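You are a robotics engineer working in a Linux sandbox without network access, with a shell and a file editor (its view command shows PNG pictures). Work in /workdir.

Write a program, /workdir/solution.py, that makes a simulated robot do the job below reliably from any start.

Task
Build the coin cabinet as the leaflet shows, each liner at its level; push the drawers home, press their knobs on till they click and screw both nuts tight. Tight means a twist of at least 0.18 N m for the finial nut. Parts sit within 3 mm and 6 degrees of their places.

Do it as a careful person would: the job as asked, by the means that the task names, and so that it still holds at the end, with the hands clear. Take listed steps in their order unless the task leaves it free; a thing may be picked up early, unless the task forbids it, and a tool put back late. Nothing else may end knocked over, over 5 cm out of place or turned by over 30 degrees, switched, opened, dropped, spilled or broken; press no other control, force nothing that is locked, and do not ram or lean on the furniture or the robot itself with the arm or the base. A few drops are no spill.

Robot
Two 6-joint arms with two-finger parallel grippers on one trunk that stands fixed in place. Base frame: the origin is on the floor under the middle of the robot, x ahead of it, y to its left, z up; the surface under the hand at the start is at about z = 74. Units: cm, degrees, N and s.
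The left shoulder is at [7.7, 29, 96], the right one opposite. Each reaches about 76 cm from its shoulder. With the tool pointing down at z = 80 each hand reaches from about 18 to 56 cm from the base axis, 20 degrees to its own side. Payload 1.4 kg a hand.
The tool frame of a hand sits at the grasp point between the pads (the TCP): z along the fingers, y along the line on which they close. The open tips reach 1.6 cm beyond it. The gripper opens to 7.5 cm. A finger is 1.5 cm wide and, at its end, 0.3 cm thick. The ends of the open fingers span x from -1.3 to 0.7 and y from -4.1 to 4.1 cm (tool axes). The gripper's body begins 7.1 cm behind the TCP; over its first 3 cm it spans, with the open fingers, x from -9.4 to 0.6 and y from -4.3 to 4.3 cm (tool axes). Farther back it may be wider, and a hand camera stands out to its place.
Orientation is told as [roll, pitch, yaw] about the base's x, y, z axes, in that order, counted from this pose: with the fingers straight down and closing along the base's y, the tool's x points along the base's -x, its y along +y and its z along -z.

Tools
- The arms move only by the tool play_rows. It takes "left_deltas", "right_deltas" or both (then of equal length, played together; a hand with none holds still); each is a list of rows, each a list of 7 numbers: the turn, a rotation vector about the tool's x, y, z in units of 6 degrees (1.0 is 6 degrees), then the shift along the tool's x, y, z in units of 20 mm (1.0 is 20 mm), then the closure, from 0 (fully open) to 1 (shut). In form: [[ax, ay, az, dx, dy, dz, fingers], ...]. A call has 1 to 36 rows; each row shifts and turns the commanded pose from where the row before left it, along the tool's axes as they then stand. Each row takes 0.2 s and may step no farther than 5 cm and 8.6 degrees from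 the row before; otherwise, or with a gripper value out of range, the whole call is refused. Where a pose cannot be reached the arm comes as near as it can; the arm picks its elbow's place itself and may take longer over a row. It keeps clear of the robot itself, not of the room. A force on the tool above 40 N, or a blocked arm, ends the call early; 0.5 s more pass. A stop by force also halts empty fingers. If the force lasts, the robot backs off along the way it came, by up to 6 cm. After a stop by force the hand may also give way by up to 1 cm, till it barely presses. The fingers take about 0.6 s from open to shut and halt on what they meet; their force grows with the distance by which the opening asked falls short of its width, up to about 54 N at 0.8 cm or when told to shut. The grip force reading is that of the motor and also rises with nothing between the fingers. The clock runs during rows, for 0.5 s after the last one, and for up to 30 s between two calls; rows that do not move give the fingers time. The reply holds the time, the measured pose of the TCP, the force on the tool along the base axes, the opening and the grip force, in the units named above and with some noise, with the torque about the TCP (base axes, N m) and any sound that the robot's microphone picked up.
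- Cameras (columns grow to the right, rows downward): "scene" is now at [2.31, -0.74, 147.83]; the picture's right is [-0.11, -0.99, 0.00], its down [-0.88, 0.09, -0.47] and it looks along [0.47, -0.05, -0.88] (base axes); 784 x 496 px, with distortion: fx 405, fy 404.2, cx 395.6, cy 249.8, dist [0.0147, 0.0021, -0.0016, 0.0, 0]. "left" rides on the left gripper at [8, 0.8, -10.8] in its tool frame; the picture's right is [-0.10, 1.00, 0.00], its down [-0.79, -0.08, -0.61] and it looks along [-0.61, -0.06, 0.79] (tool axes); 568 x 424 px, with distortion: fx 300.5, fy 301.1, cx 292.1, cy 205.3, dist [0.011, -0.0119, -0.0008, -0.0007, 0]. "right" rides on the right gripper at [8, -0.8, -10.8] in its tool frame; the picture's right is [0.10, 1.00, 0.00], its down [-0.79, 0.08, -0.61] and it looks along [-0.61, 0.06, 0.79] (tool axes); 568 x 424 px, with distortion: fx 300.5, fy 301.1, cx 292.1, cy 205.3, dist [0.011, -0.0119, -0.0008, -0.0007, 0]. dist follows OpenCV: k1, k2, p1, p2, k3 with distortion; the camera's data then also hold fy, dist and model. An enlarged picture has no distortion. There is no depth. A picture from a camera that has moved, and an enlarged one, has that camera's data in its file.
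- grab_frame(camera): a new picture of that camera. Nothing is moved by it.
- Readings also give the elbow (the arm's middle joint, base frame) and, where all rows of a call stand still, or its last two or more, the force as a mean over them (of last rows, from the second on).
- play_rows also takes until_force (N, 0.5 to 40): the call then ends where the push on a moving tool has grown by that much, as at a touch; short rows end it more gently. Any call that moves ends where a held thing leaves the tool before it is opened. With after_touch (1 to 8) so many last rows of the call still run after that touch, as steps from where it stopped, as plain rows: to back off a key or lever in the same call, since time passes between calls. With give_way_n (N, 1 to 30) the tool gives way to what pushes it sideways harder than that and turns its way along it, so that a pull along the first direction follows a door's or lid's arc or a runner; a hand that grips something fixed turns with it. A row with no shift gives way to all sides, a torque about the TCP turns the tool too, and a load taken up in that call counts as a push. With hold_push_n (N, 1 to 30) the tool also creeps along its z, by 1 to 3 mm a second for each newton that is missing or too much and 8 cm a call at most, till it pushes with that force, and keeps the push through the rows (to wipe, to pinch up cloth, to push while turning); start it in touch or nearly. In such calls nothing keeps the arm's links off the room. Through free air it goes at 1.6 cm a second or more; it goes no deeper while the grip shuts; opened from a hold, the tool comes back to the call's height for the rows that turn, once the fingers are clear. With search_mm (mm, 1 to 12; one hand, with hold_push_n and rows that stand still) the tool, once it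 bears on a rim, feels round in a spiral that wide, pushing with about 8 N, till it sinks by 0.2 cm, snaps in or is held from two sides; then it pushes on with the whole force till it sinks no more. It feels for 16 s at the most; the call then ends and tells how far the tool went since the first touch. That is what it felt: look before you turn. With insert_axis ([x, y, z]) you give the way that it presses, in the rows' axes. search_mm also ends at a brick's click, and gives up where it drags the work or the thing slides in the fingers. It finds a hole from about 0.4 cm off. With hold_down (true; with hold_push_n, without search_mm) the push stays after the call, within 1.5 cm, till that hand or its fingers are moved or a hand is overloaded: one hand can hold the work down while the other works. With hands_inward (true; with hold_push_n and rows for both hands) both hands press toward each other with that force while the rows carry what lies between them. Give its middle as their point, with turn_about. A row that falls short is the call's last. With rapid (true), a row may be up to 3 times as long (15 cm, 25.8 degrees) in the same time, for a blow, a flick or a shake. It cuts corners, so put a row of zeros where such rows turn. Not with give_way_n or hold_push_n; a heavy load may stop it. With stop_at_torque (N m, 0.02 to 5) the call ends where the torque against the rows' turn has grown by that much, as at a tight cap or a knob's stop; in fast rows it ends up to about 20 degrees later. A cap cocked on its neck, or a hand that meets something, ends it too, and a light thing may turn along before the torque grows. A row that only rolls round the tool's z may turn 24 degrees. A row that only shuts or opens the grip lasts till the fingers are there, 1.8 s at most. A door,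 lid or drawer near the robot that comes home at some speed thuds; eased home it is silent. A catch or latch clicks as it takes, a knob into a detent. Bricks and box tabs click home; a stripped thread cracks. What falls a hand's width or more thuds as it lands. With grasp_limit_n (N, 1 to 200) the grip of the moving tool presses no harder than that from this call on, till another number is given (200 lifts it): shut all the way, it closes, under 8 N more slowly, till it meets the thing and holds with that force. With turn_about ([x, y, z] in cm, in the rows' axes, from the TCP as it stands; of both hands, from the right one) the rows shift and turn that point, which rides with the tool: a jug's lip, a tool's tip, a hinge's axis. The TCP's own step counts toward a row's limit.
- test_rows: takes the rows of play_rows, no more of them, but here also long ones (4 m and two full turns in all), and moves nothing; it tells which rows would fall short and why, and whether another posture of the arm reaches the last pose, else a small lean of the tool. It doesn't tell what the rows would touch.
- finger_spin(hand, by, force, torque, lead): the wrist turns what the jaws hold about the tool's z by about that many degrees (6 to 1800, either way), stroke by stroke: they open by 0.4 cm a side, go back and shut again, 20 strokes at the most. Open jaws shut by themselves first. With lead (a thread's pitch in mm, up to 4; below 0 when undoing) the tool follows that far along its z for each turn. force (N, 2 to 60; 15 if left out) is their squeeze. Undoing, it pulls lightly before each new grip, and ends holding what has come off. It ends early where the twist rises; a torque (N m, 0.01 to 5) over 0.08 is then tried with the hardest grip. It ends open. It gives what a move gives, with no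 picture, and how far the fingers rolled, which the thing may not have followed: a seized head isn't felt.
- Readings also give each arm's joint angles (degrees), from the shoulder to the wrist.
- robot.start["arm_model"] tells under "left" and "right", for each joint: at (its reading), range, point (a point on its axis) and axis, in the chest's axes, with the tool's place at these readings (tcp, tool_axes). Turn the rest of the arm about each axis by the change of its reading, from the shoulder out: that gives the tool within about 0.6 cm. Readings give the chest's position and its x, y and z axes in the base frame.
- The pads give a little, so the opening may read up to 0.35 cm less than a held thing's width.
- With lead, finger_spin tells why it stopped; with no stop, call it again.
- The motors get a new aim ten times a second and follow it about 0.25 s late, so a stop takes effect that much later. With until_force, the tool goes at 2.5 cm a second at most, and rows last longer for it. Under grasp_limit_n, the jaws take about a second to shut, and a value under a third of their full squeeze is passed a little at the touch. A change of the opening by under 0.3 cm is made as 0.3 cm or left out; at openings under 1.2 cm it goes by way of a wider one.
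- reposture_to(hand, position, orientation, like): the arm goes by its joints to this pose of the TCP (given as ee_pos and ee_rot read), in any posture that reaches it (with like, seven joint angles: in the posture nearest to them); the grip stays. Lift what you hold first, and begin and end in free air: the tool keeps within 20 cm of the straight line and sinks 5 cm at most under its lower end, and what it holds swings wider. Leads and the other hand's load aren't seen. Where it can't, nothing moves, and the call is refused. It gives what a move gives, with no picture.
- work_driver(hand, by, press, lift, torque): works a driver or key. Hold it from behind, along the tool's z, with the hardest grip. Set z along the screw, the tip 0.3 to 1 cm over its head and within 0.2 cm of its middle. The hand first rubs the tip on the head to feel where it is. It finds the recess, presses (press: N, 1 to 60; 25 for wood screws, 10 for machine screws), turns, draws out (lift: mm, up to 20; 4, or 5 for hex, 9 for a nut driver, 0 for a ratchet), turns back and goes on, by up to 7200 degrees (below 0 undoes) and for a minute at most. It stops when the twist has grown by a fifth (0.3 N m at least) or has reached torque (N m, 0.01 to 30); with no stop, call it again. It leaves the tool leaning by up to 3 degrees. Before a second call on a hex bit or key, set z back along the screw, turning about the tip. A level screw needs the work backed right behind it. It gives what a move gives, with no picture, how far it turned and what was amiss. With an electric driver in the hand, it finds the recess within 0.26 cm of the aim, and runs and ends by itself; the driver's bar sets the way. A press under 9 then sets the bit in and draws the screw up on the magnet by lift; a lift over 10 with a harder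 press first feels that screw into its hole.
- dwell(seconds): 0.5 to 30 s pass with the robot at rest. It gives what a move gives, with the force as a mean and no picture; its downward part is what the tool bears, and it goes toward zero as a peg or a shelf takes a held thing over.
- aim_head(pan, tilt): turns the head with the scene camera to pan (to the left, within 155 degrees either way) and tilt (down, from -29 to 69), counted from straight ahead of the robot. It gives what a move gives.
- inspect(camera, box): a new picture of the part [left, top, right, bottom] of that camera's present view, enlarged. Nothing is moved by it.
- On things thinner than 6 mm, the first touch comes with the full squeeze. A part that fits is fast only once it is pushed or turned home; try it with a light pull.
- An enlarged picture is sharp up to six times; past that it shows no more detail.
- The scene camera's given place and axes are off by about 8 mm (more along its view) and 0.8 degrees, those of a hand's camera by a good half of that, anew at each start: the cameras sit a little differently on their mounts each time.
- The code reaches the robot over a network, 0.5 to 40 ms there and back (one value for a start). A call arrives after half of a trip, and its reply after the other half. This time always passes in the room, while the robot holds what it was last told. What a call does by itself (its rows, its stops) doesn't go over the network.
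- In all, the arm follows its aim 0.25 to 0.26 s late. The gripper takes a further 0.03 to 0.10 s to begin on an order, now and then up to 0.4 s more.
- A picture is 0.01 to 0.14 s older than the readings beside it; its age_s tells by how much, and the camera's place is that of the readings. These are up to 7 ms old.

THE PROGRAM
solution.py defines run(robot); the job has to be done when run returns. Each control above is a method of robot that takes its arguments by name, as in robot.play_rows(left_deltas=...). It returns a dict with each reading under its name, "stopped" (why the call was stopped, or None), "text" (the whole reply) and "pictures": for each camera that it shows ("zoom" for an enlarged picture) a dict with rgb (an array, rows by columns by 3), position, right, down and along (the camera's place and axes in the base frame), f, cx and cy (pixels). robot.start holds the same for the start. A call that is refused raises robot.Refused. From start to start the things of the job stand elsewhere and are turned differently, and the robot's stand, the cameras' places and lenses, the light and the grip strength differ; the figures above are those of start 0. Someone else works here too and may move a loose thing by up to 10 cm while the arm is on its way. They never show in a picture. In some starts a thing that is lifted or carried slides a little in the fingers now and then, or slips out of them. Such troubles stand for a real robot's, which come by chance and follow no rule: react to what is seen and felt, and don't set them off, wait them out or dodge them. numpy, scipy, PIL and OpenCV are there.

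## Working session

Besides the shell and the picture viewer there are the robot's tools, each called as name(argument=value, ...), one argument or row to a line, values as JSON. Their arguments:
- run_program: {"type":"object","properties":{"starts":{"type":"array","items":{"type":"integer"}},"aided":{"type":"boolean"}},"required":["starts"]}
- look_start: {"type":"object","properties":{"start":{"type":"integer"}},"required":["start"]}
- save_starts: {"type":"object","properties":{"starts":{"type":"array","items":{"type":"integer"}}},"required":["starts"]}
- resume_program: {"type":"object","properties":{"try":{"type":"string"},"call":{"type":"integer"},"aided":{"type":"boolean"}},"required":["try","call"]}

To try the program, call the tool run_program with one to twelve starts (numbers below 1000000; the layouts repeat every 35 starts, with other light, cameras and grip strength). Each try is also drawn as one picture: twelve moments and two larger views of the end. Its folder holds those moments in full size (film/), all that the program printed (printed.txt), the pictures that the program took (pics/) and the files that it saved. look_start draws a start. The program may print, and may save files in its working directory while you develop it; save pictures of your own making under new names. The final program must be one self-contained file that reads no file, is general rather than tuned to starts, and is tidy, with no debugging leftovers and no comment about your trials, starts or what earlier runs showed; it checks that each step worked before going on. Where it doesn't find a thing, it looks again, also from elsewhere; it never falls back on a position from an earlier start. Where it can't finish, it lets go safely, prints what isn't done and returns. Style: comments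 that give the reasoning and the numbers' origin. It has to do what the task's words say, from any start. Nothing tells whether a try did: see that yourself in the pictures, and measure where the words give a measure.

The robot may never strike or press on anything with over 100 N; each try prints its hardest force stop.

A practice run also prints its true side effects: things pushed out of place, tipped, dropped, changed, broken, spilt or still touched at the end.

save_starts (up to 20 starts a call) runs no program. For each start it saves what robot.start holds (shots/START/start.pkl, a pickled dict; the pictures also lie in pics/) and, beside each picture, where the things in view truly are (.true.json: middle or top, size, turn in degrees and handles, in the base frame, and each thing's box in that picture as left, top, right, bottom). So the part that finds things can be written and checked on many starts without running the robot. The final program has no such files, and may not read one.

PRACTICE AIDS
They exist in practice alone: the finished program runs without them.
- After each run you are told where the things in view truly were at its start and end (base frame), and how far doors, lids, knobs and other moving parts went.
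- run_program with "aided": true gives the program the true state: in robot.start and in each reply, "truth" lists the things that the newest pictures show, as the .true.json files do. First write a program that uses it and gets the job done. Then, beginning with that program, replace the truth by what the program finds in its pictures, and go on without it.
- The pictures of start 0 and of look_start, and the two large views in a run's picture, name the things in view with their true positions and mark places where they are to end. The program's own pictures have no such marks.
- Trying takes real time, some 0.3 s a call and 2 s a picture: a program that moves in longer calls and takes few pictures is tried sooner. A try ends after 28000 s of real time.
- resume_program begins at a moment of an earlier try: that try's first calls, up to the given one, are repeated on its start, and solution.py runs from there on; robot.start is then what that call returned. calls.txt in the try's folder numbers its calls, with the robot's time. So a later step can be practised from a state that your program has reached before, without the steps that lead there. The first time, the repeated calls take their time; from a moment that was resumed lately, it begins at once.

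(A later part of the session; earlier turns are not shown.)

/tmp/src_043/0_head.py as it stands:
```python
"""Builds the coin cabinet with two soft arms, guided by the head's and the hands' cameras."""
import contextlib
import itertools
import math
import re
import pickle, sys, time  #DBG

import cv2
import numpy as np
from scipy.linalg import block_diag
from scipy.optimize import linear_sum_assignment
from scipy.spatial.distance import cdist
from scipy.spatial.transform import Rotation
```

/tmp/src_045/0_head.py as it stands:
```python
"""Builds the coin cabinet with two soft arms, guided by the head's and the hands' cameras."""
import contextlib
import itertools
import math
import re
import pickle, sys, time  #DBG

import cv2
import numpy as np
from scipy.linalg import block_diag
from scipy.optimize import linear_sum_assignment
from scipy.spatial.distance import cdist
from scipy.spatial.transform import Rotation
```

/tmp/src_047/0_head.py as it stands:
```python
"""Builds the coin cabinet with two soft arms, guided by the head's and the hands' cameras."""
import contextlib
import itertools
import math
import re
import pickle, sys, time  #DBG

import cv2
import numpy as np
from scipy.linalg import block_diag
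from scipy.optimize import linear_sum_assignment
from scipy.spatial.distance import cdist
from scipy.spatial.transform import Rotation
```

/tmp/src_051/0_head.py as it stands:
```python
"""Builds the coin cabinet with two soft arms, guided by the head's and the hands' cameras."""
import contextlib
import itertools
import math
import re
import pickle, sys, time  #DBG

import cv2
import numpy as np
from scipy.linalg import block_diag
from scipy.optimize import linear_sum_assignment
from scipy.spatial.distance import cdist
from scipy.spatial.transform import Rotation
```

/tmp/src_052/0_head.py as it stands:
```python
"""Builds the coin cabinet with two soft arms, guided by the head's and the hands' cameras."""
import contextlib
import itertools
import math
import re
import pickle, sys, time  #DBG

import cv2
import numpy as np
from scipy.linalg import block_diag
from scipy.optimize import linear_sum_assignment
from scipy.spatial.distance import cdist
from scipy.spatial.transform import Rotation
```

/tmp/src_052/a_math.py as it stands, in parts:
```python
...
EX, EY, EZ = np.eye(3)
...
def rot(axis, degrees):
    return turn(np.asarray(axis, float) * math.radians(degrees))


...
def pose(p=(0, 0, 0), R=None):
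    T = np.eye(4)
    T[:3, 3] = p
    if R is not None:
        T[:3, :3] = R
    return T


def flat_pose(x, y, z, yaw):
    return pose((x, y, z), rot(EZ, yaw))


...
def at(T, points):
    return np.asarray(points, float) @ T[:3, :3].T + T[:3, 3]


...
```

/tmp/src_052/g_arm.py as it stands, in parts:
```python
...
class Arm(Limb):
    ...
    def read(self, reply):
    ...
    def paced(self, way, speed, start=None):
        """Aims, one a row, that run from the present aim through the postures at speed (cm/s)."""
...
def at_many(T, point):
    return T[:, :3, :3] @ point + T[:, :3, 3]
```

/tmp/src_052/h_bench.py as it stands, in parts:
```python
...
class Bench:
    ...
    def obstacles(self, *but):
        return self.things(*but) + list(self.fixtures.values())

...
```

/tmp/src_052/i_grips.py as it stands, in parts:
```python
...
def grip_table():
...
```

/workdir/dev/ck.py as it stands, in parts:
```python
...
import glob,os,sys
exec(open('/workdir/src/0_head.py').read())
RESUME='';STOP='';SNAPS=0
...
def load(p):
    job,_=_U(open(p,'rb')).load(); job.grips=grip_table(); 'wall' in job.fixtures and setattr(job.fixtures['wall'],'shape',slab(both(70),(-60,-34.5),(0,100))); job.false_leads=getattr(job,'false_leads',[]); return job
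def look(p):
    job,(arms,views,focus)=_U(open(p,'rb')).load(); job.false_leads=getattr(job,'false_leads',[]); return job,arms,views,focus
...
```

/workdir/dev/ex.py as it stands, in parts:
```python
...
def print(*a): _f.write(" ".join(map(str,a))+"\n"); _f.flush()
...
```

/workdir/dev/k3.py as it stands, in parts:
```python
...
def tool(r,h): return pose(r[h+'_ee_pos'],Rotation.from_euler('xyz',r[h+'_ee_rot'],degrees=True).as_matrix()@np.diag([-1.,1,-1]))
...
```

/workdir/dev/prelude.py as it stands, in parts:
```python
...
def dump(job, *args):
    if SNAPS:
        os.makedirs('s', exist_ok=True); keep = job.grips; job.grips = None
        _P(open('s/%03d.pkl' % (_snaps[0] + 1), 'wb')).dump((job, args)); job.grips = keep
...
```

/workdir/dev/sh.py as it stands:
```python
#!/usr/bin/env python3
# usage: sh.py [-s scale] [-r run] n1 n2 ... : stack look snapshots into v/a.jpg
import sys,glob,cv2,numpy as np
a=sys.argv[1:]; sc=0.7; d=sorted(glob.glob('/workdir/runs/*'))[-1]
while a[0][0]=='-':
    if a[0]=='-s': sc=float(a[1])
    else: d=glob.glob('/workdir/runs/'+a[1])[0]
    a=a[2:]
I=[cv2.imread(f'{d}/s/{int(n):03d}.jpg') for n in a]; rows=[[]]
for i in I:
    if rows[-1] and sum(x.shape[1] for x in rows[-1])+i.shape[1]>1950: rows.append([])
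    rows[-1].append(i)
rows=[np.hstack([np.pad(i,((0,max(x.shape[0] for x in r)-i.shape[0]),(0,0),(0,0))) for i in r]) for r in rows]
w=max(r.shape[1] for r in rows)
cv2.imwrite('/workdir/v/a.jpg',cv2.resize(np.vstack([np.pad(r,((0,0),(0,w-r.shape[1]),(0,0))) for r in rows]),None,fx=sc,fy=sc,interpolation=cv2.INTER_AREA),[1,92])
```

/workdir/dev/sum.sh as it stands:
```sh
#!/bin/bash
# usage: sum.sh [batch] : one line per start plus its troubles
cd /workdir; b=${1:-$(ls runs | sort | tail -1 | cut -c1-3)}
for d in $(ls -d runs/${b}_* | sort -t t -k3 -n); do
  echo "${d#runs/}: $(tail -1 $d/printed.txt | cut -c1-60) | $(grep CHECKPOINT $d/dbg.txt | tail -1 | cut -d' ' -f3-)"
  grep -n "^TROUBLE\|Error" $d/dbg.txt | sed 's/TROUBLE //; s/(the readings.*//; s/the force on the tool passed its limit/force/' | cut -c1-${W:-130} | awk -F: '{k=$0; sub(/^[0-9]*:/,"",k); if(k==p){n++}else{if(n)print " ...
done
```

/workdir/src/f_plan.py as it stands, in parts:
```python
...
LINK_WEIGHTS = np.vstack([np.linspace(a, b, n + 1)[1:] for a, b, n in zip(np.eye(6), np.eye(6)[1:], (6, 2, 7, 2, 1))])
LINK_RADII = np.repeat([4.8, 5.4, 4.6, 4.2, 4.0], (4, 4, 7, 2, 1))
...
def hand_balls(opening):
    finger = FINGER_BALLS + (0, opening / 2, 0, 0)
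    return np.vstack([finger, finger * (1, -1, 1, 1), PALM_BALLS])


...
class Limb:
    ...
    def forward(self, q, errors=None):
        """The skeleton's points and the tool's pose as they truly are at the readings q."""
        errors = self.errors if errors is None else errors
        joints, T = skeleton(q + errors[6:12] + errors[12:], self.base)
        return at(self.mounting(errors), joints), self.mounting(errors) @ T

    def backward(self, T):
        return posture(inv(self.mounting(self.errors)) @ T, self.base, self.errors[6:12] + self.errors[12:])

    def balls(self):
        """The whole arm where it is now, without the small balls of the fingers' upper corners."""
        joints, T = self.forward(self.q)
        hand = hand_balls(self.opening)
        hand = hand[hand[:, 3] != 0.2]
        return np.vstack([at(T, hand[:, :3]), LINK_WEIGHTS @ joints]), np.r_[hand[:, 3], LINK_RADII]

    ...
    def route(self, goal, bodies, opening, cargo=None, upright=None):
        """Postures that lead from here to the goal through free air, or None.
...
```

```bash
cd /workdir; sed 's#/workdir/src/#/tmp/src_052/#g' dev/ck.py > /tmp/ck_old.py; cat > /tmp/t.py <<'E'
exec(open('/tmp/ck_old.py').read())
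J,arms,views,focus=look('runs/052_start56/s/066.pkl'); J.grips=grip_table()
L,R=J.arms; L.taboos=[];R.taboos=[]; out=[]
p=J.liners['blue']; d=J.drawers[2]
for lq,off in (([-23,56,63,59,-3,67.],(-19.74,-13.09,5.42)),([-13,48,77,53,-3,-103.],(-22.46,-7.53,5.42))):
  L.q=np.array(lq); L.tool.T=L.forward(L.q)[1]; L.opening=.4; p.T=flat_pose(50.59,14.65,78.2,1)
  point=np.array([50.59,14.65,76.06])
  turns = [rot(EZ, azimuth) @ rot(EY, 90 + dip) @ rot(EZ, roll) for azimuth in range(-120, 121, 15) for dip in (10, 30, 50, 70) for roll in range(0, 360, 45)]
  T = np.array([pose(point, R_) @ pose((0.45 * (d - 7), 0, -d)) for R_ in turns for d in (7,11,16)])
  k=np.linalg.norm(at_many(T,R.camera.T[:3,3])-point-off,axis=1).argmin(); g=R.backward(T[k])[0]
  way=R.route(g,J.obstacles(),7.5); print(way.round())
  out.append((L.q.copy(),np.vstack([R.paced([b],18,a) for a,b in zip(way,way[1:])])))
pickle.dump(out,open('/tmp/ways.pkl','wb'))
E
python3 /tmp/t.py;  cat > /tmp/t2.py <<'E'
exec(open('dev/ck.py').read())
J,arms,views,focus=look('runs/052_start56/s/066.pkl'); L,R=J.arms
for lq,aims in pickle.load(open('/tmp/ways.pkl','rb')):
  L.q=lq; L.opening=.4; th,sz=L.balls()
  for i,q in list(enumerate(aims))[12:20]:
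    j,T=R.forward(q); h=hand_balls(7.5); c=np.vstack([at(T,h[:,:3]),LINK_WEIGHTS@j]); r=np.r_[h[:,3],LINK_RADII]
    D=cdist(c,th)-sz-r[:,None]; a,b=np.unravel_index(D.argmin(),D.shape)
    print(i+1,q.round(),'%.1f'%D.min(),a-len(h),b-len(th)+18,c[a].round(),th[b].round())
E
python3 /tmp/t2.py
```

```text
[[-10. -30.  95.  80.   1.  -0.]
 [ 64.  32. 106.  -8. -39.  -9.]
 [ 63.  47.  99. -17. -38. -10.]]
[[-10. -30.  95.  80.   1.  -0.]
 [ 66.  40.  84.  23. -50.  15.]
 [ 66.  58.  73.  13. -50.  10.]]
13 [ 44.  15. 103.  16. -28.  -6.] 4.3 -157 13 [ 43.   5. 103.] [ 48.  12. 106.]
14 [ 48.  18. 103.  11. -30.  -7.] 3.9 -48 12 [ 41.   6. 103.] [ 46.  13. 108.]
15 [ 52.  22. 104.   7. -32.  -7.] 3.7 -51 12 [ 41.   6. 103.] [ 46.  13. 108.]
16 [ 55.  25. 105.   2. -34.  -8.] 3.3 -68 13 [ 43.   5. 102.] [ 48.  12. 106.]
17 [ 59.  28. 105.  -3. -37.  -8.] 3.3 17 5 [ 30.   9. 105.] [ 29.  20. 111.]
18 [ 63.  31. 106.  -7. -38.  -9.] 3.1 17 5 [ 28.  10. 103.] [ 29.  20. 111.]
19 [ 64.  32. 106.  -8. -39.  -9.] 2.9 17 4 [ 27.  11. 102.] [ 26.  22. 108.]
20 [ 64.  35. 105. -10. -39.  -9.] 3.1 17 4 [ 27.  12. 101.] [ 26.  22. 108.]
13 [ 47.  22.  87.  38. -37.  11.] 6.8 -239 -1 [45. -1. 96.] [51.  6. 93.]
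14 [ 51.  26.  86.  35. -39.  12.] 5.2 -243 -1 [44.  2. 94.] [51.  6. 93.]
15 [ 54.  29.  86.  32. -42.  12.] 5.3 -243 -1 [43.  5. 92.] [51.  6. 93.]
16 [ 58.  33.  85.  29. -44.  13.] 5.3 17 10 [ 32.  12. 107.] [ 40.  22. 113.]
17 [ 62.  36.  85.  26. -47.  14.] 4.4 17 4 [ 30.  14. 105.] [ 25.  25. 111.]
18 [ 65.  39.  85.  24. -49.  15.] 3.4 17 4 [ 28.  16. 103.] [ 25.  25. 111.]
19 [ 66.  40.  84.  23. -50.  15.] 3.2 17 4 [ 27.  16. 102.] [ 25.  25. 111.]
20 [ 66.  43.  83.  22. -50.  14.] 3.5 17 4 [ 27.  17. 101.] [ 25.  25. 111.]
```

```bash
cd /workdir; cat dev/mk.sh; grep -l "test_rows" dev/*.py; f=$(grep -l "test_rows" dev/*.py | tail -1); cat $f | head -60; grep -rh "would meet" runs/0*/dbg.txt runs/0*/printed.txt | grep -v "REPLY\|TROUBLE\|fell short" | head -3 | cut -c1-600
```

```text
#!/bin/bash
# usage: [RESUME=runs/x/ck_y.pkl] [STOP=step] [SNAPS=0] mk.sh : development build
cd /workdir
{ cat src/0_head.py; echo "RESUME='${RESUME:+/workdir/$RESUME}'; STOP='$STOP'; RESTEP='$RESTEP'; SNAPS=${SNAPS:-1}"; cat dev/prelude.py; for f in src/[a-z]*.py; do echo; echo; cat $f; done; [ -n "$EXTRA" ] && cat $EXTRA; } > solution.py
python3 -c "import ast;ast.parse(open('solution.py').read())"
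dev/x4.py
def run(robot):
    job, _ = dev_job(robot)
    rng = np.random.default_rng(1)
    job.trays
    job.park(job.right)
    arm = job.left
    out = []
    t0 = time.time()
    for it in range(420):
        # a reachable pose well in front, then straight back toward the body
        while True:
            R = rot(EZ, rng.uniform(-100, 60)) @ rot(EY, 90 + rng.uniform(10, 110)) @ rot(EZ, rng.uniform(-120, 120))
            p = np.array([42, rng.uniform(-10, 50), rng.uniform(75.5, 95)])
            A = pose(p, R)
            way = [shifted(A, -d * EX) for d in np.arange(0, 34, 1.0)]
            q, slack = posture(np.array(way), arm.base)
            n = (slack > 2).argmin() if (slack <= 2).any() else len(way)
            if n > 14: break
        way = way[:n]
        start = skeleton(arm.aim, arm.base)[1]
        # through the joints to the first pose
        mids = [skeleton(arm.aim + (q[0] - arm.aim) * s, arm.base)[1] for s in (0.25, 0.5, 0.75)]
        way = way[-33:]
        T = [start] + mids + way
        steps = [inv(a) @ b for a, b in zip(T, T[1:])]
        rows = [[float(v) for v in (*np.degrees(rotvec(D)) / 6, *D[:3, 3] / 2, 0.6)] for D in steps]
        try:
            r = robot.test_rows(left_deltas=rows)
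        except robot.Refused as e:
            log('refused', e); continue
        if it < 12: log(r['text'], list(r))
        out.append((np.array(T[1:]), r['text']))
    log(time.time() - t0)
    pickle.dump(out, open('probe.pkl', 'wb'))
left hand would fall short: row 27, 28, 29, 30, 31, 32, 33, 34, 35, 36 (row 27: the arm would meet the robot's body; short by 1.2 cm and 0.0 degrees; no clear posture reaches the last pose from here) ['stopped', 'text', 'left hand would fall short', 'pictures']
left hand would fall short: row 22, 23, 24, 25, 26, 27, 28, 29, 30, 31, 32, 33, 34, 35, 36 (row 22: the arm would meet the robot's body; short by 0.6 cm and 0.0 degrees; no clear posture reaches the last pose from here) ['stopped', 'text', 'left hand would fall short', 'pictures']
left hand would fall short: row 17, 18, 19, 20, 21, 22, 23, 24, 25, 26, 27, 28, 29, 30, 31 (row 17: the arm would meet the robot's body; short by 1.3 cm and 0.0 degrees; no clear posture reaches the last pose from here) ['stopped', 'text', 'left hand would fall short', 'pictures']
```

```bash
cd /workdir; W=190 dev/l 052_start69 1090 1250 | grep -v "press [0-9]\|wiggle"
```

```text
1093   line up: miss 0.53 [ 0.19 -0.4 -0.21 -1.14 0.65 -1.23]
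1094  look #113 c1133 True [0.84, 0.85, 0.8] right [-0.02 -0.01 0.01 -0.03 -0. 0.08] left [ 0.01 -0.01 0.02 -0.01 0.1 -0.02] 
1098   line up: miss 0.07 [ 0.01 0.05 0.05 0.34 1.06 -0.33]
1109  look #114 c1148 False [0.79, 0.77, 0.64] right [-0.24 0.1 -0. 0.08 0.04 0.56] left [0.05 0. 0.01 0.04 0.01 0.06] 
1113  look #115 c1148 False [0.7, 0.59, 0.64] right [-0.25 0.1 0. 0.06 0.07 0.62] left [0.04 0.01 0.02 0.01 0.09 0.07] 
1117  look #116 c1148 True [0.81, 0.59, 0.78] right [-0.25 0.1 0. 0.06 0.1 0.64] left [0.04 0.01 0.02 0.02 0.1 0.08] 
1121   pin: depth 1.89 astray 1.29 drawer out -0.20
1122  look #117 c1155 True [0.73, 0.61, 0.8] right [-0.17 0.08 -0.06 0.02 0.15 0.39] left [ 0.04 -0.03 0.01 -0.01 0.08 -0.02] 
1126   drawn out True 2.045636375658951
1127  look #118 c1160 True [0.83, 0.74, 0.81] right [ 0.22 -0.07 0.04 -0.08 -0.21 -0.56] left [-0.08 0.01 0.01 -0.04 0.14 0.02] 
1131   line up: miss 1.49 [ -0.49 -0.86 0.51 -0.15 -6.05 -24.74]
1132 TROUBLE knob 4 the right arm cannot reach there 
1134       REPLY play_rows None {'heard': 'thud'}
1247 TROUBLE knob 4 the cabinet is not seen 
```

View /workdir/runs/052_start69/film.png

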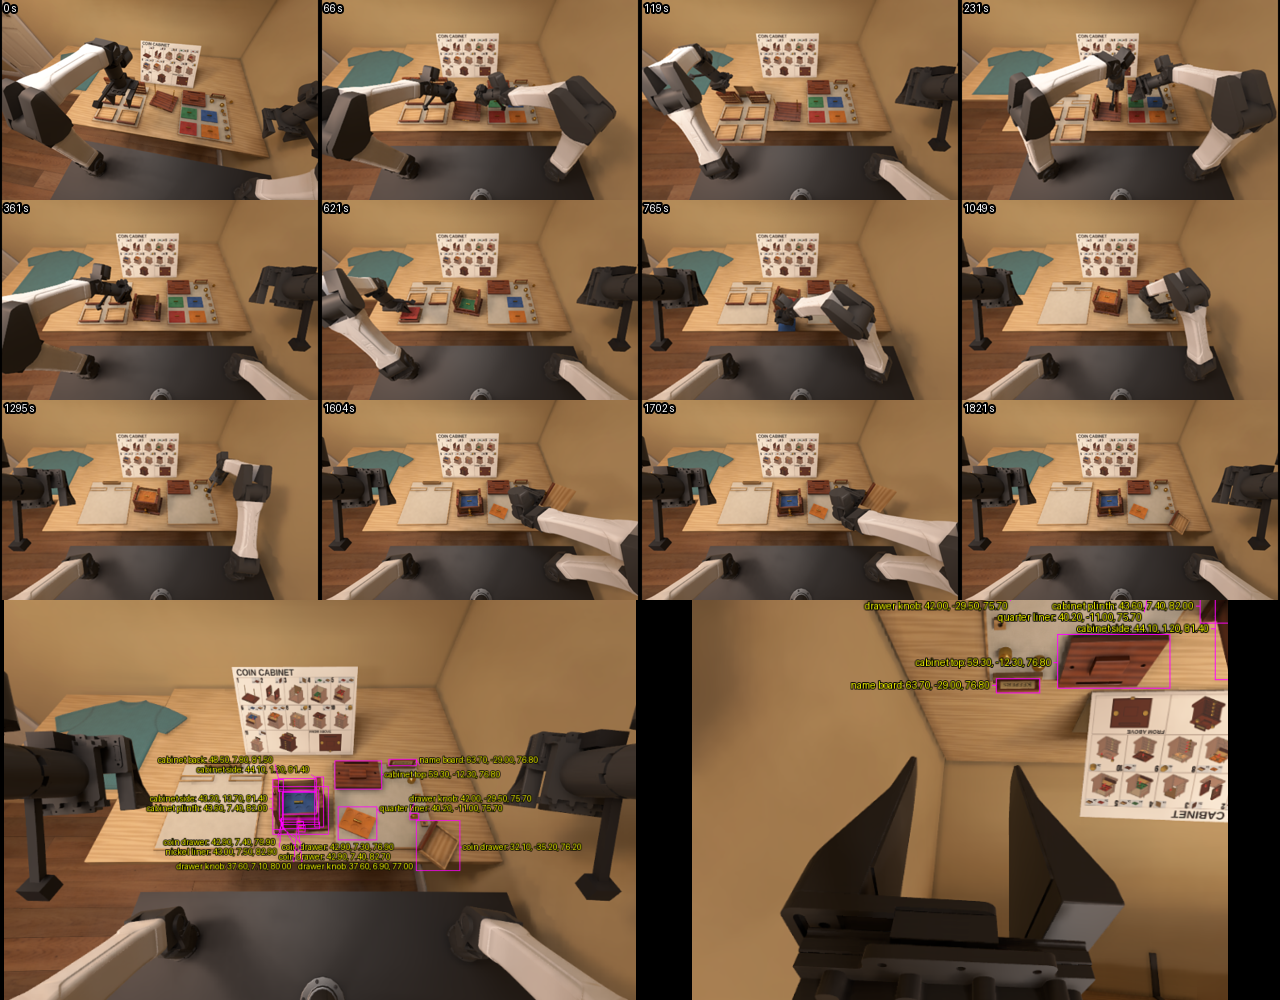

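```bash
cd /workdir; A=1 W=170 dev/l 052_start69 1094 1134; python3 dev/sh.py -r 052_start69 113 114 116 117
```

```text
1094  look #113 c1133 True [0.84, 0.85, 0.8] right [-0.02 -0.01 0.01 -0.03 -0. 0.08] left [ 0.01 -0.01 0.02 -0.01 0.1 -0.02] 
1095       plinth [-0.06 -0.01 -0. 0.01 0.03 0.15] 0.00/0 0.00/0 0.86/214 1.00/12 0.62/173 
1096       drawer 4 [ 0.02 0. -0. -0.05 -0.11 -0.07] 0.61/54 0.58/46 0.58/80 0.93/212 0.99/376 
1097       knob 3 [-0.04 -0.01 0.02 0. -0.17 0.86] 1.00/5 0.93/13 1.00/4 1.00/17 0.95/21 | 93 93 68 76 100 61 76 96
1098   line up: miss 0.07 [ 0.01 0.05 0.05 0.34 1.06 -0.33]
1099    step 0.32 -> 1.05 astray 0.16 [ 0.13 0.08 -0. -0.11 0.61 -0.46] lag [ 0.1 0.4 -0.1 -1. 0.1 0.4] F [-1.1 -1. 2.2]
1100    step 0.14 -> 0.84 astray 0.12 [-0.09 -0.07 -0. -0.21 0.31 -0.27] lag [ 0.2 0.1 -0.2 -0.4 0.1 0.2] F [-2.4 -1.3 2.5]
1101    step 0.02 -> 0.80 astray 0.06 [ 0.04 -0.03 -0. -0.11 -0.09 -0.37] lag [ 0.2 -0.1 -0.2 0.2 0.1 0.1] F [ 0.7 2.1 -1.8]
1102    step 0.26 -> 0.52 astray 0.11 [ 0.09 0.06 -0. -0. -0.2 -0.27] lag [ 0.2 -0.1 -0.1 0. 0.1 0.2] F [-1.5 -0.4 -2.5]
1103    step 0.19 -> 0.45 astray 0.02 [-0.02 -0. -0. -0.01 -0. -0.07] lag [ 0.1 -0. -0.3 0.1 0.2 0.1] F [-0.9 0.8 -2.5]
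1104    step 0.25 -> 0.27 astray 0.12 [ 0.08 0.09 0. 0.3 -0.11 -0.07] lag [ 0. 0.1 -0.2 -0.2 -0. 0.3] F [-2.2 -0.4 -0.7]
1105    step 0.26 -> 0.20 astray 0.15 [ 0.07 0.11 0. 0.91 0.19 -0.14] lag [ 0.1 0.1 -0.2 -0.2 -0.7 0.3] F [-5.3 -5.3 0.2]
1106    step 0.26 -> 0.16 astray 0.11 [ 0.02 0.09 0. 1.32 0.38 -0.13] lag [ 0.1 0.2 -0.5 -0.2 -1.1 0.2] F [-7.1 -6.9 3.7]
1107    step 0.26 -> 0.07 astray 0.10 [ 0.02 0.07 0. 2.12 0.57 -0.1 ] lag [ 0.3 0.4 -0.5 -0.6 -2.1 0.5] F [-7.2 -5.3 1.8]
1108    step 0.26 -> 0.07 astray 0.20 [ 0.01 0.16 0. 2.83 0.77 -0.17] lag [ 0.2 0.3 -0.5 -0.7 -2.8 0.5] F [-8.3 -8.7 5.4]
1109  look #114 c1148 False [0.79, 0.77, 0.64] right [-0.24 0.1 -0. 0.08 0.04 0.56] left [0.05 0. 0.01 0.04 0.01 0.06] 
1110       plinth [ 0.06 0.06 -0. -0.02 0.02 -0.27] 0.78/7 0.56/5 0.86/208 0.00/0 0.53/139 
1111       drawer 4 [ 0.2 0.09 0.01 0.09 -0.04 0.27] 0.71/55 0.82/49 0.53/56 0.91/162 1.00/325 
1112       knob 3 [ 0.26 -0.14 -0.3 0. -0.63 0.14] 0.00/0 0.80/4 0.00/0 0.00/0 0.60/6 | 93 91 78 75 100 74 75 97
1113  look #115 c1148 False [0.7, 0.59, 0.64] right [-0.25 0.1 0. 0.06 0.07 0.62] left [0.04 0.01 0.02 0.01 0.09 0.07] 
1114       plinth [ 0.04 0.06 -0. -0.05 0.12 -0.25] 0.80/8 0.25/2 0.86/206 0.00/0 0.51/133 
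1115       drawer 4 [ 0.2 0.09 0. 0.07 -0.07 0.22] 0.68/53 0.80/48 0.47/46 0.89/157 1.00/327 
1116       knob 3 [ 0.35 -0. -0.15 0. 6.99 0.03] 0.00/0 0.00/0 0.00/0 0.00/0 0.44/4 | 92 90 79 76 100 74 75 97
1117  look #116 c1148 True [0.81, 0.59, 0.78] right [-0.25 0.1 0. 0.06 0.1 0.64] left [0.04 0.01 0.02 0.02 0.1 0.08] 
1118       plinth [ 0.04 0.05 -0. -0.05 0.13 -0.29] 0.78/7 0.44/4 0.86/205 0.00/0 0.52/137 
1119       drawer 4 [ 0.19 0.09 0. 0.13 -0.14 0.25] 0.72/56 0.82/49 0.52/54 0.92/162 0.99/331 
1120       knob 3 [-1.25 -0.2 -0.23 0.22 8.72 0.39] 1.00/6 0.86/12 0.00/0 0.00/0 0.46/6 | 94 91 81 72 94 74 76 97
1121   pin: depth 1.89 astray 1.29 drawer out -0.20
1122  look #117 c1155 True [0.73, 0.61, 0.8] right [-0.17 0.08 -0.06 0.02 0.15 0.39] left [ 0.04 -0.03 0.01 -0.01 0.08 -0.02] 
1123       plinth [ 0.03 -0.06 0.01 0.04 0.05 -0.32] 0.44/4 1.00/3 0.82/193 0.00/0 0.48/127 
1124       drawer 4 [ 0.02 -0.07 0.01 0.02 -0.41 0.5 ] 0.48/41 0.47/29 0.53/62 0.91/174 0.98/321 
1125       knob 3 [ 0.02 -0.07 -0.12 0.06 0.24 0.12] 0.83/5 0.93/14 0.00/0 0.00/0 0.42/5 | 80 82 83 78 100 71 80 95
1126   drawn out True 2.045636375658951
1127  look #118 c1160 True [0.83, 0.74, 0.81] right [ 0.22 -0.07 0.04 -0.08 -0.21 -0.56] left [-0.08 0.01 0.01 -0.04 0.14 0.02] 
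1128       plinth [-0.12 0.07 -0. 0.02 -0. 0.16] 0.25/2 0.00/0 0.88/209 0.00/0 0.55/145 
1129       drawer 4 [-0.06 -0.05 -0.01 -0.14 0.01 0.04] 0.65/60 0.67/51 0.54/60 0.94/170 0.96/340 
1130       knob 3 [-0. -0.01 -0.02 0. -0.12 0. ] 1.00/6 0.84/16 0.00/0 0.00/0 0.00/0 | 93 89 76 77 100 73 76 95
1131   line up: miss 1.49 [ -0.49 -0.86 0.51 -0.15 -6.05 -24.74]
1132 TROUBLE knob 4 the right arm cannot reach there 
1133 travel left 1 legs to [ 23.77 33.66 112.21] [ 10. -30. 95. 80. 0. 0.] lag [ 0.84 -0.04 -0.05 0.29 -0.51 0.44]
1134       REPLY play_rows None {'heard': 'thud'}
```

View /workdir/v/a.jpg

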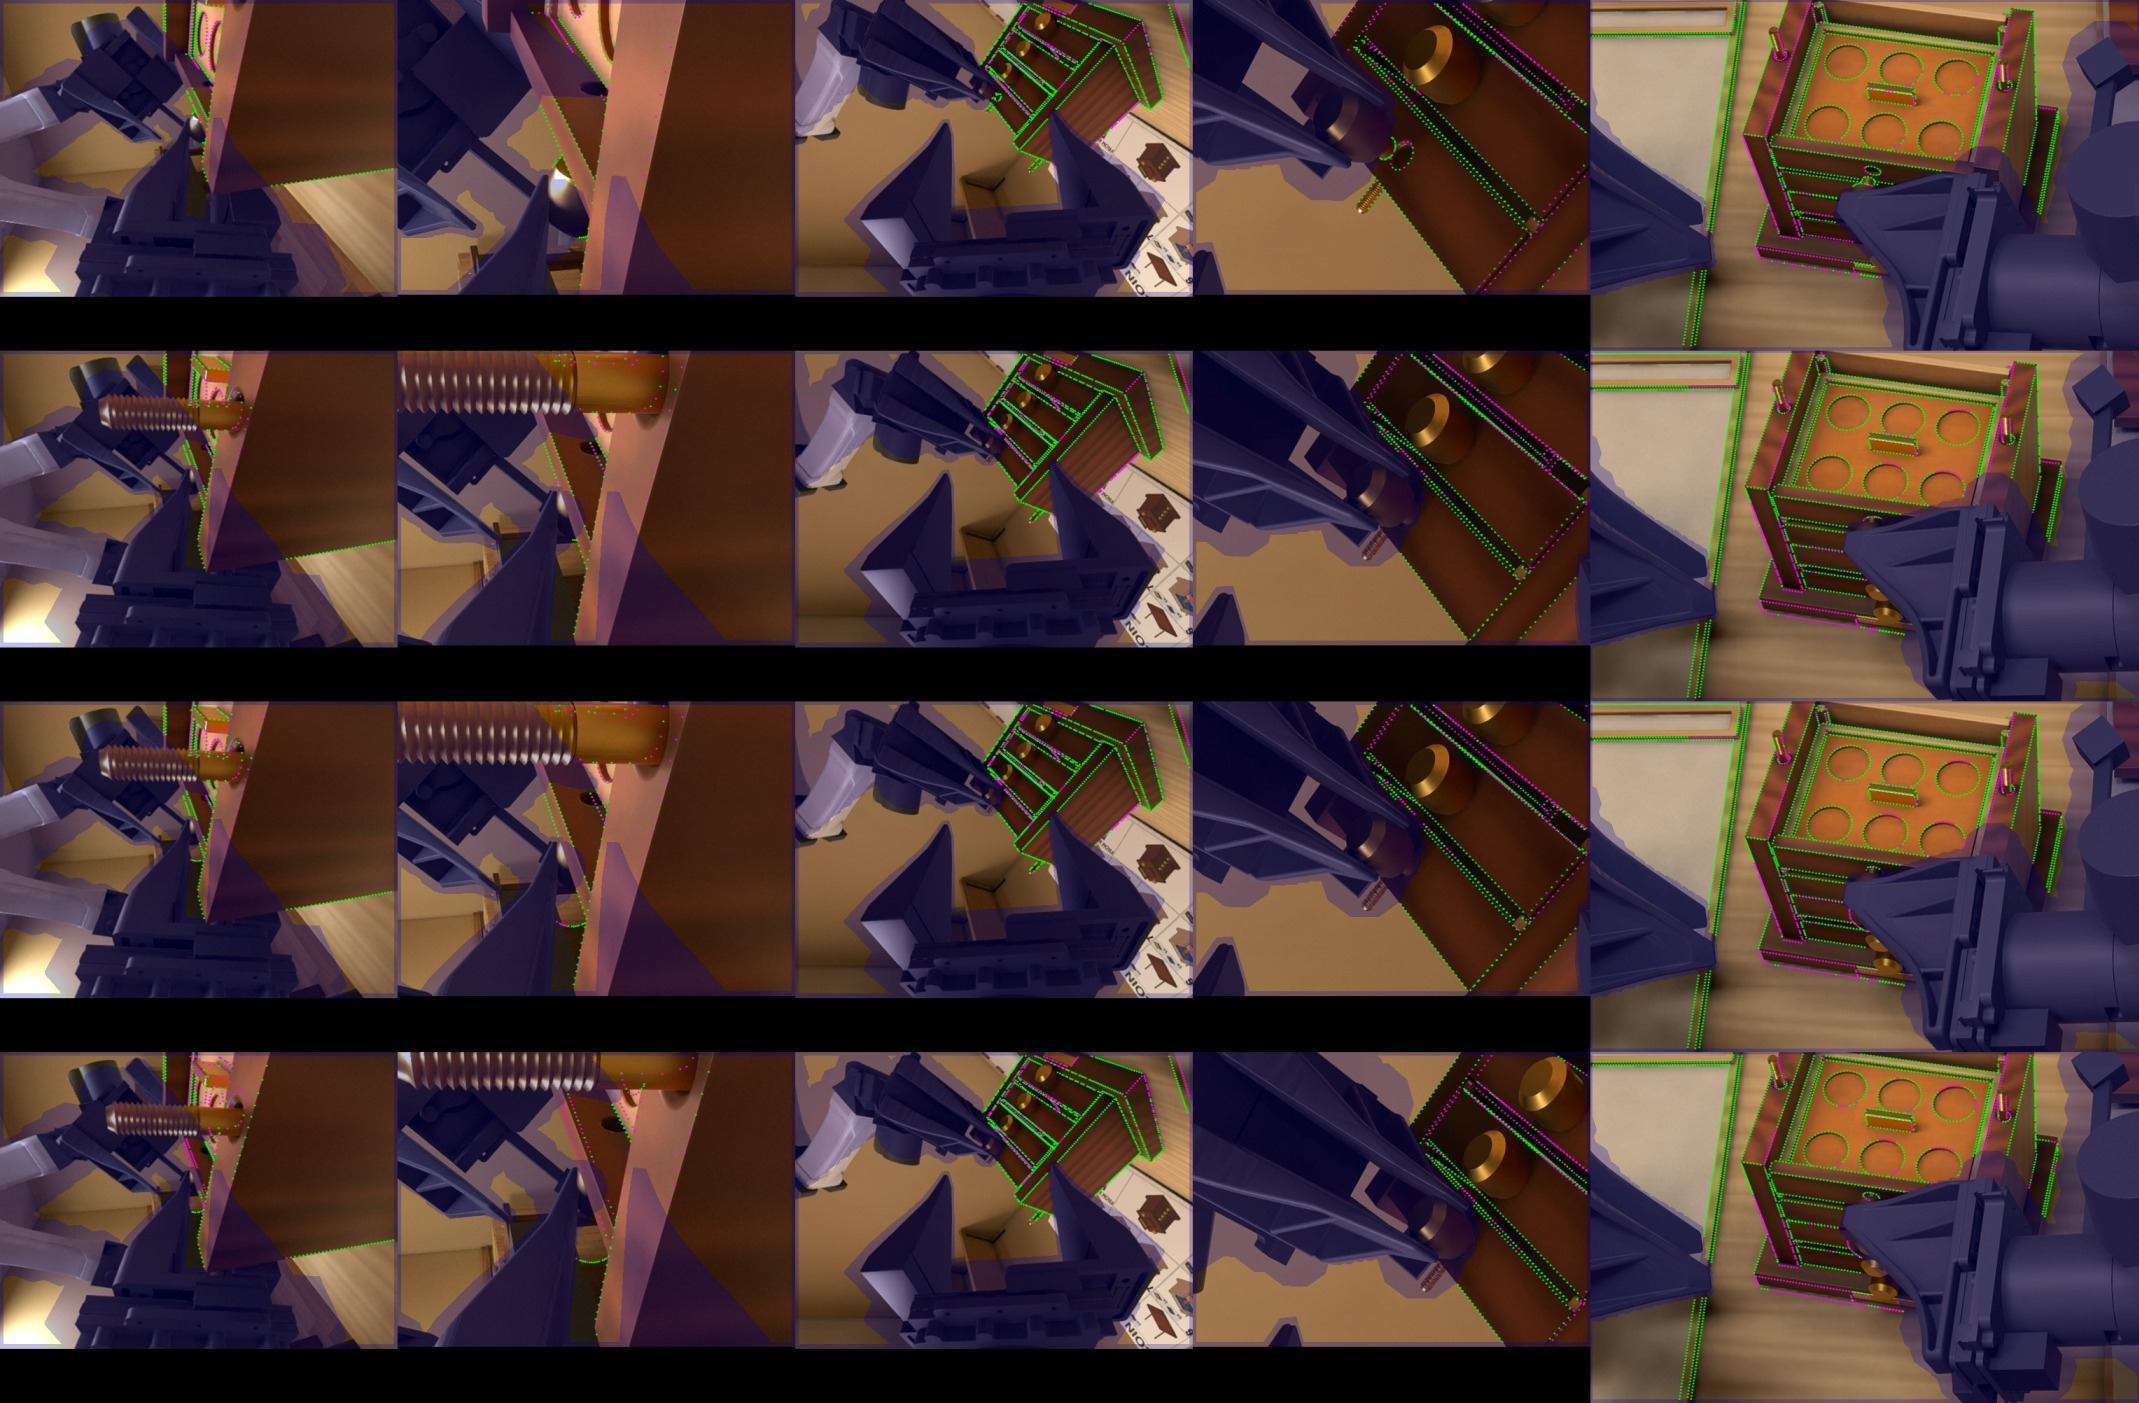

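```bash
cd /workdir; wc -l src/*; dev/sum.sh 052 2>&1 | cut -c1-200 | head -90
```

```text
    13 src/0_head.py
   104 src/a_math.py
   223 src/b_parts.py
   299 src/c_vision.py
    66 src/d_kin.py
   184 src/e_find.py
   199 src/f_plan.py
   231 src/g_arm.py
   410 src/h_bench.py
   250 src/i_grips.py
   604 src/j_hands.py
   525 src/k_job.py
    21 src/y_run.py
  3129 total
052_start54: all done | end call 1897 real 3378 t 2518.0
   980:knob 3 row 1 steps farther than a row can; nothing moved Traceback (most recent call last):
   1249:knob 3 the knob 1 does not go in 
052_start55: all done | end call 1659 real 3155 t 2337.2
052_start56: tidying up: the left arm fell short in row 4 (row 4: the arm | end call 695 real 1215 t 871.3
   672:liner 3 the right arm fell short in row 17 (row 17: the arm would meet the other arm; short by 1.8 cm and 1.0 degrees) 
   690:liner 3 the right arm fell short in row 17 (row 17: the arm would meet the other arm; short by 1.6 cm and 1.0 degrees) 
   694:liner 3 the left arm fell short in row 10 (row 10: the arm would meet the other arm; short by 1.5 cm and 8.0 degrees) 
   697:liner 3 the left arm fell short in row 6 (row 6: the arm would meet the other arm; short by 0.8 cm and 4.0 degrees) 
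   700:liner 3 the left arm fell short in row 4 (row 4: the arm would meet the other arm; short by 0.6 cm and 3.0 degrees) 
   703:liner 3 the left arm fell short in row 4 (row 4: the arm would meet the other arm; short by 1.2 cm and 6.0 degrees) 
   707:liner 3 the left arm fell short in row 5 (row 5: the arm would meet the other arm; short by 1.5 cm and 7.0 degrees) 
   710:liner 3 the left arm fell short in row 3 (row 3: the arm would meet the other arm; short by 0.7 cm and 3.0 degrees) 
   713:liner 3 the left arm fell short in row 3 (row 3: the arm would meet the other arm; short by 0.5 cm and 2.0 degrees) 
   716:liner 3 the left arm fell short in row 3 (row 3: the arm would meet the other arm; short by 1.1 cm and 5.0 degrees) 
052_start57: all done | end call 1622 real 3062 t 2239.9
052_start59: all done | end call 1681 real 3207 t 2286.1
   1028:knob 3 the right arm cannot reach there 
052_start60: all done | end call 1625 real 3003 t 2235.4
   1416:right tray back the right arm stopped in row 4 (right hand): the held thing left the tool; the commanded pose is now the meas
052_start62: all done | end call 1583 real 2966 t 2173.0
   532:drawer 2 the left arm stopped in row 5 (left hand): the held thing left the tool; the commanded pose is now the measured one 
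052_start63: all done | end call 1835 real 3367 t 2551.2
   491:push 1 the drawer 1 is not seen 
   660:liner 3 the blue liner is not where or as it was 
   1027:knob 2 the knob 3 is not where or as it was 
   1158:knob 3 the knob 3 is not where or as it was 
   1580:board the right arm cannot reach there 
052_start65: not done: drawer 1 | end call 650 real 1536 t 807.4
   476:drawer 1 the drawer 1 or its place is not seen 
     +9
052_start66: all done | end call 1565 real 3016 t 2219.1
052_start69: tidying up: the right arm fell short in row 1 (row 1: the ar | end call 1314 real 3122 t 1770.3
   1132:knob 4 the right arm cannot reach there 
   1247:knob 4 the cabinet is not seen 
     +8
052_start70: not done: knob 1 | end call 1268 real 2771 t 1614.0
   945:knob 1 row 1 steps farther than a row can; nothing moved Traceback (most recent call last):
   1159:knob 1 the knob 3 is not where or as it was 
   1362:knob 1 the knob 4 or its place is not seen 
   1518:knob 1 the right arm stopped in row 4 (right hand): force at 40 N 
   1526:knob 1 there is no place to change the grip on the knob 4 
     +5
```

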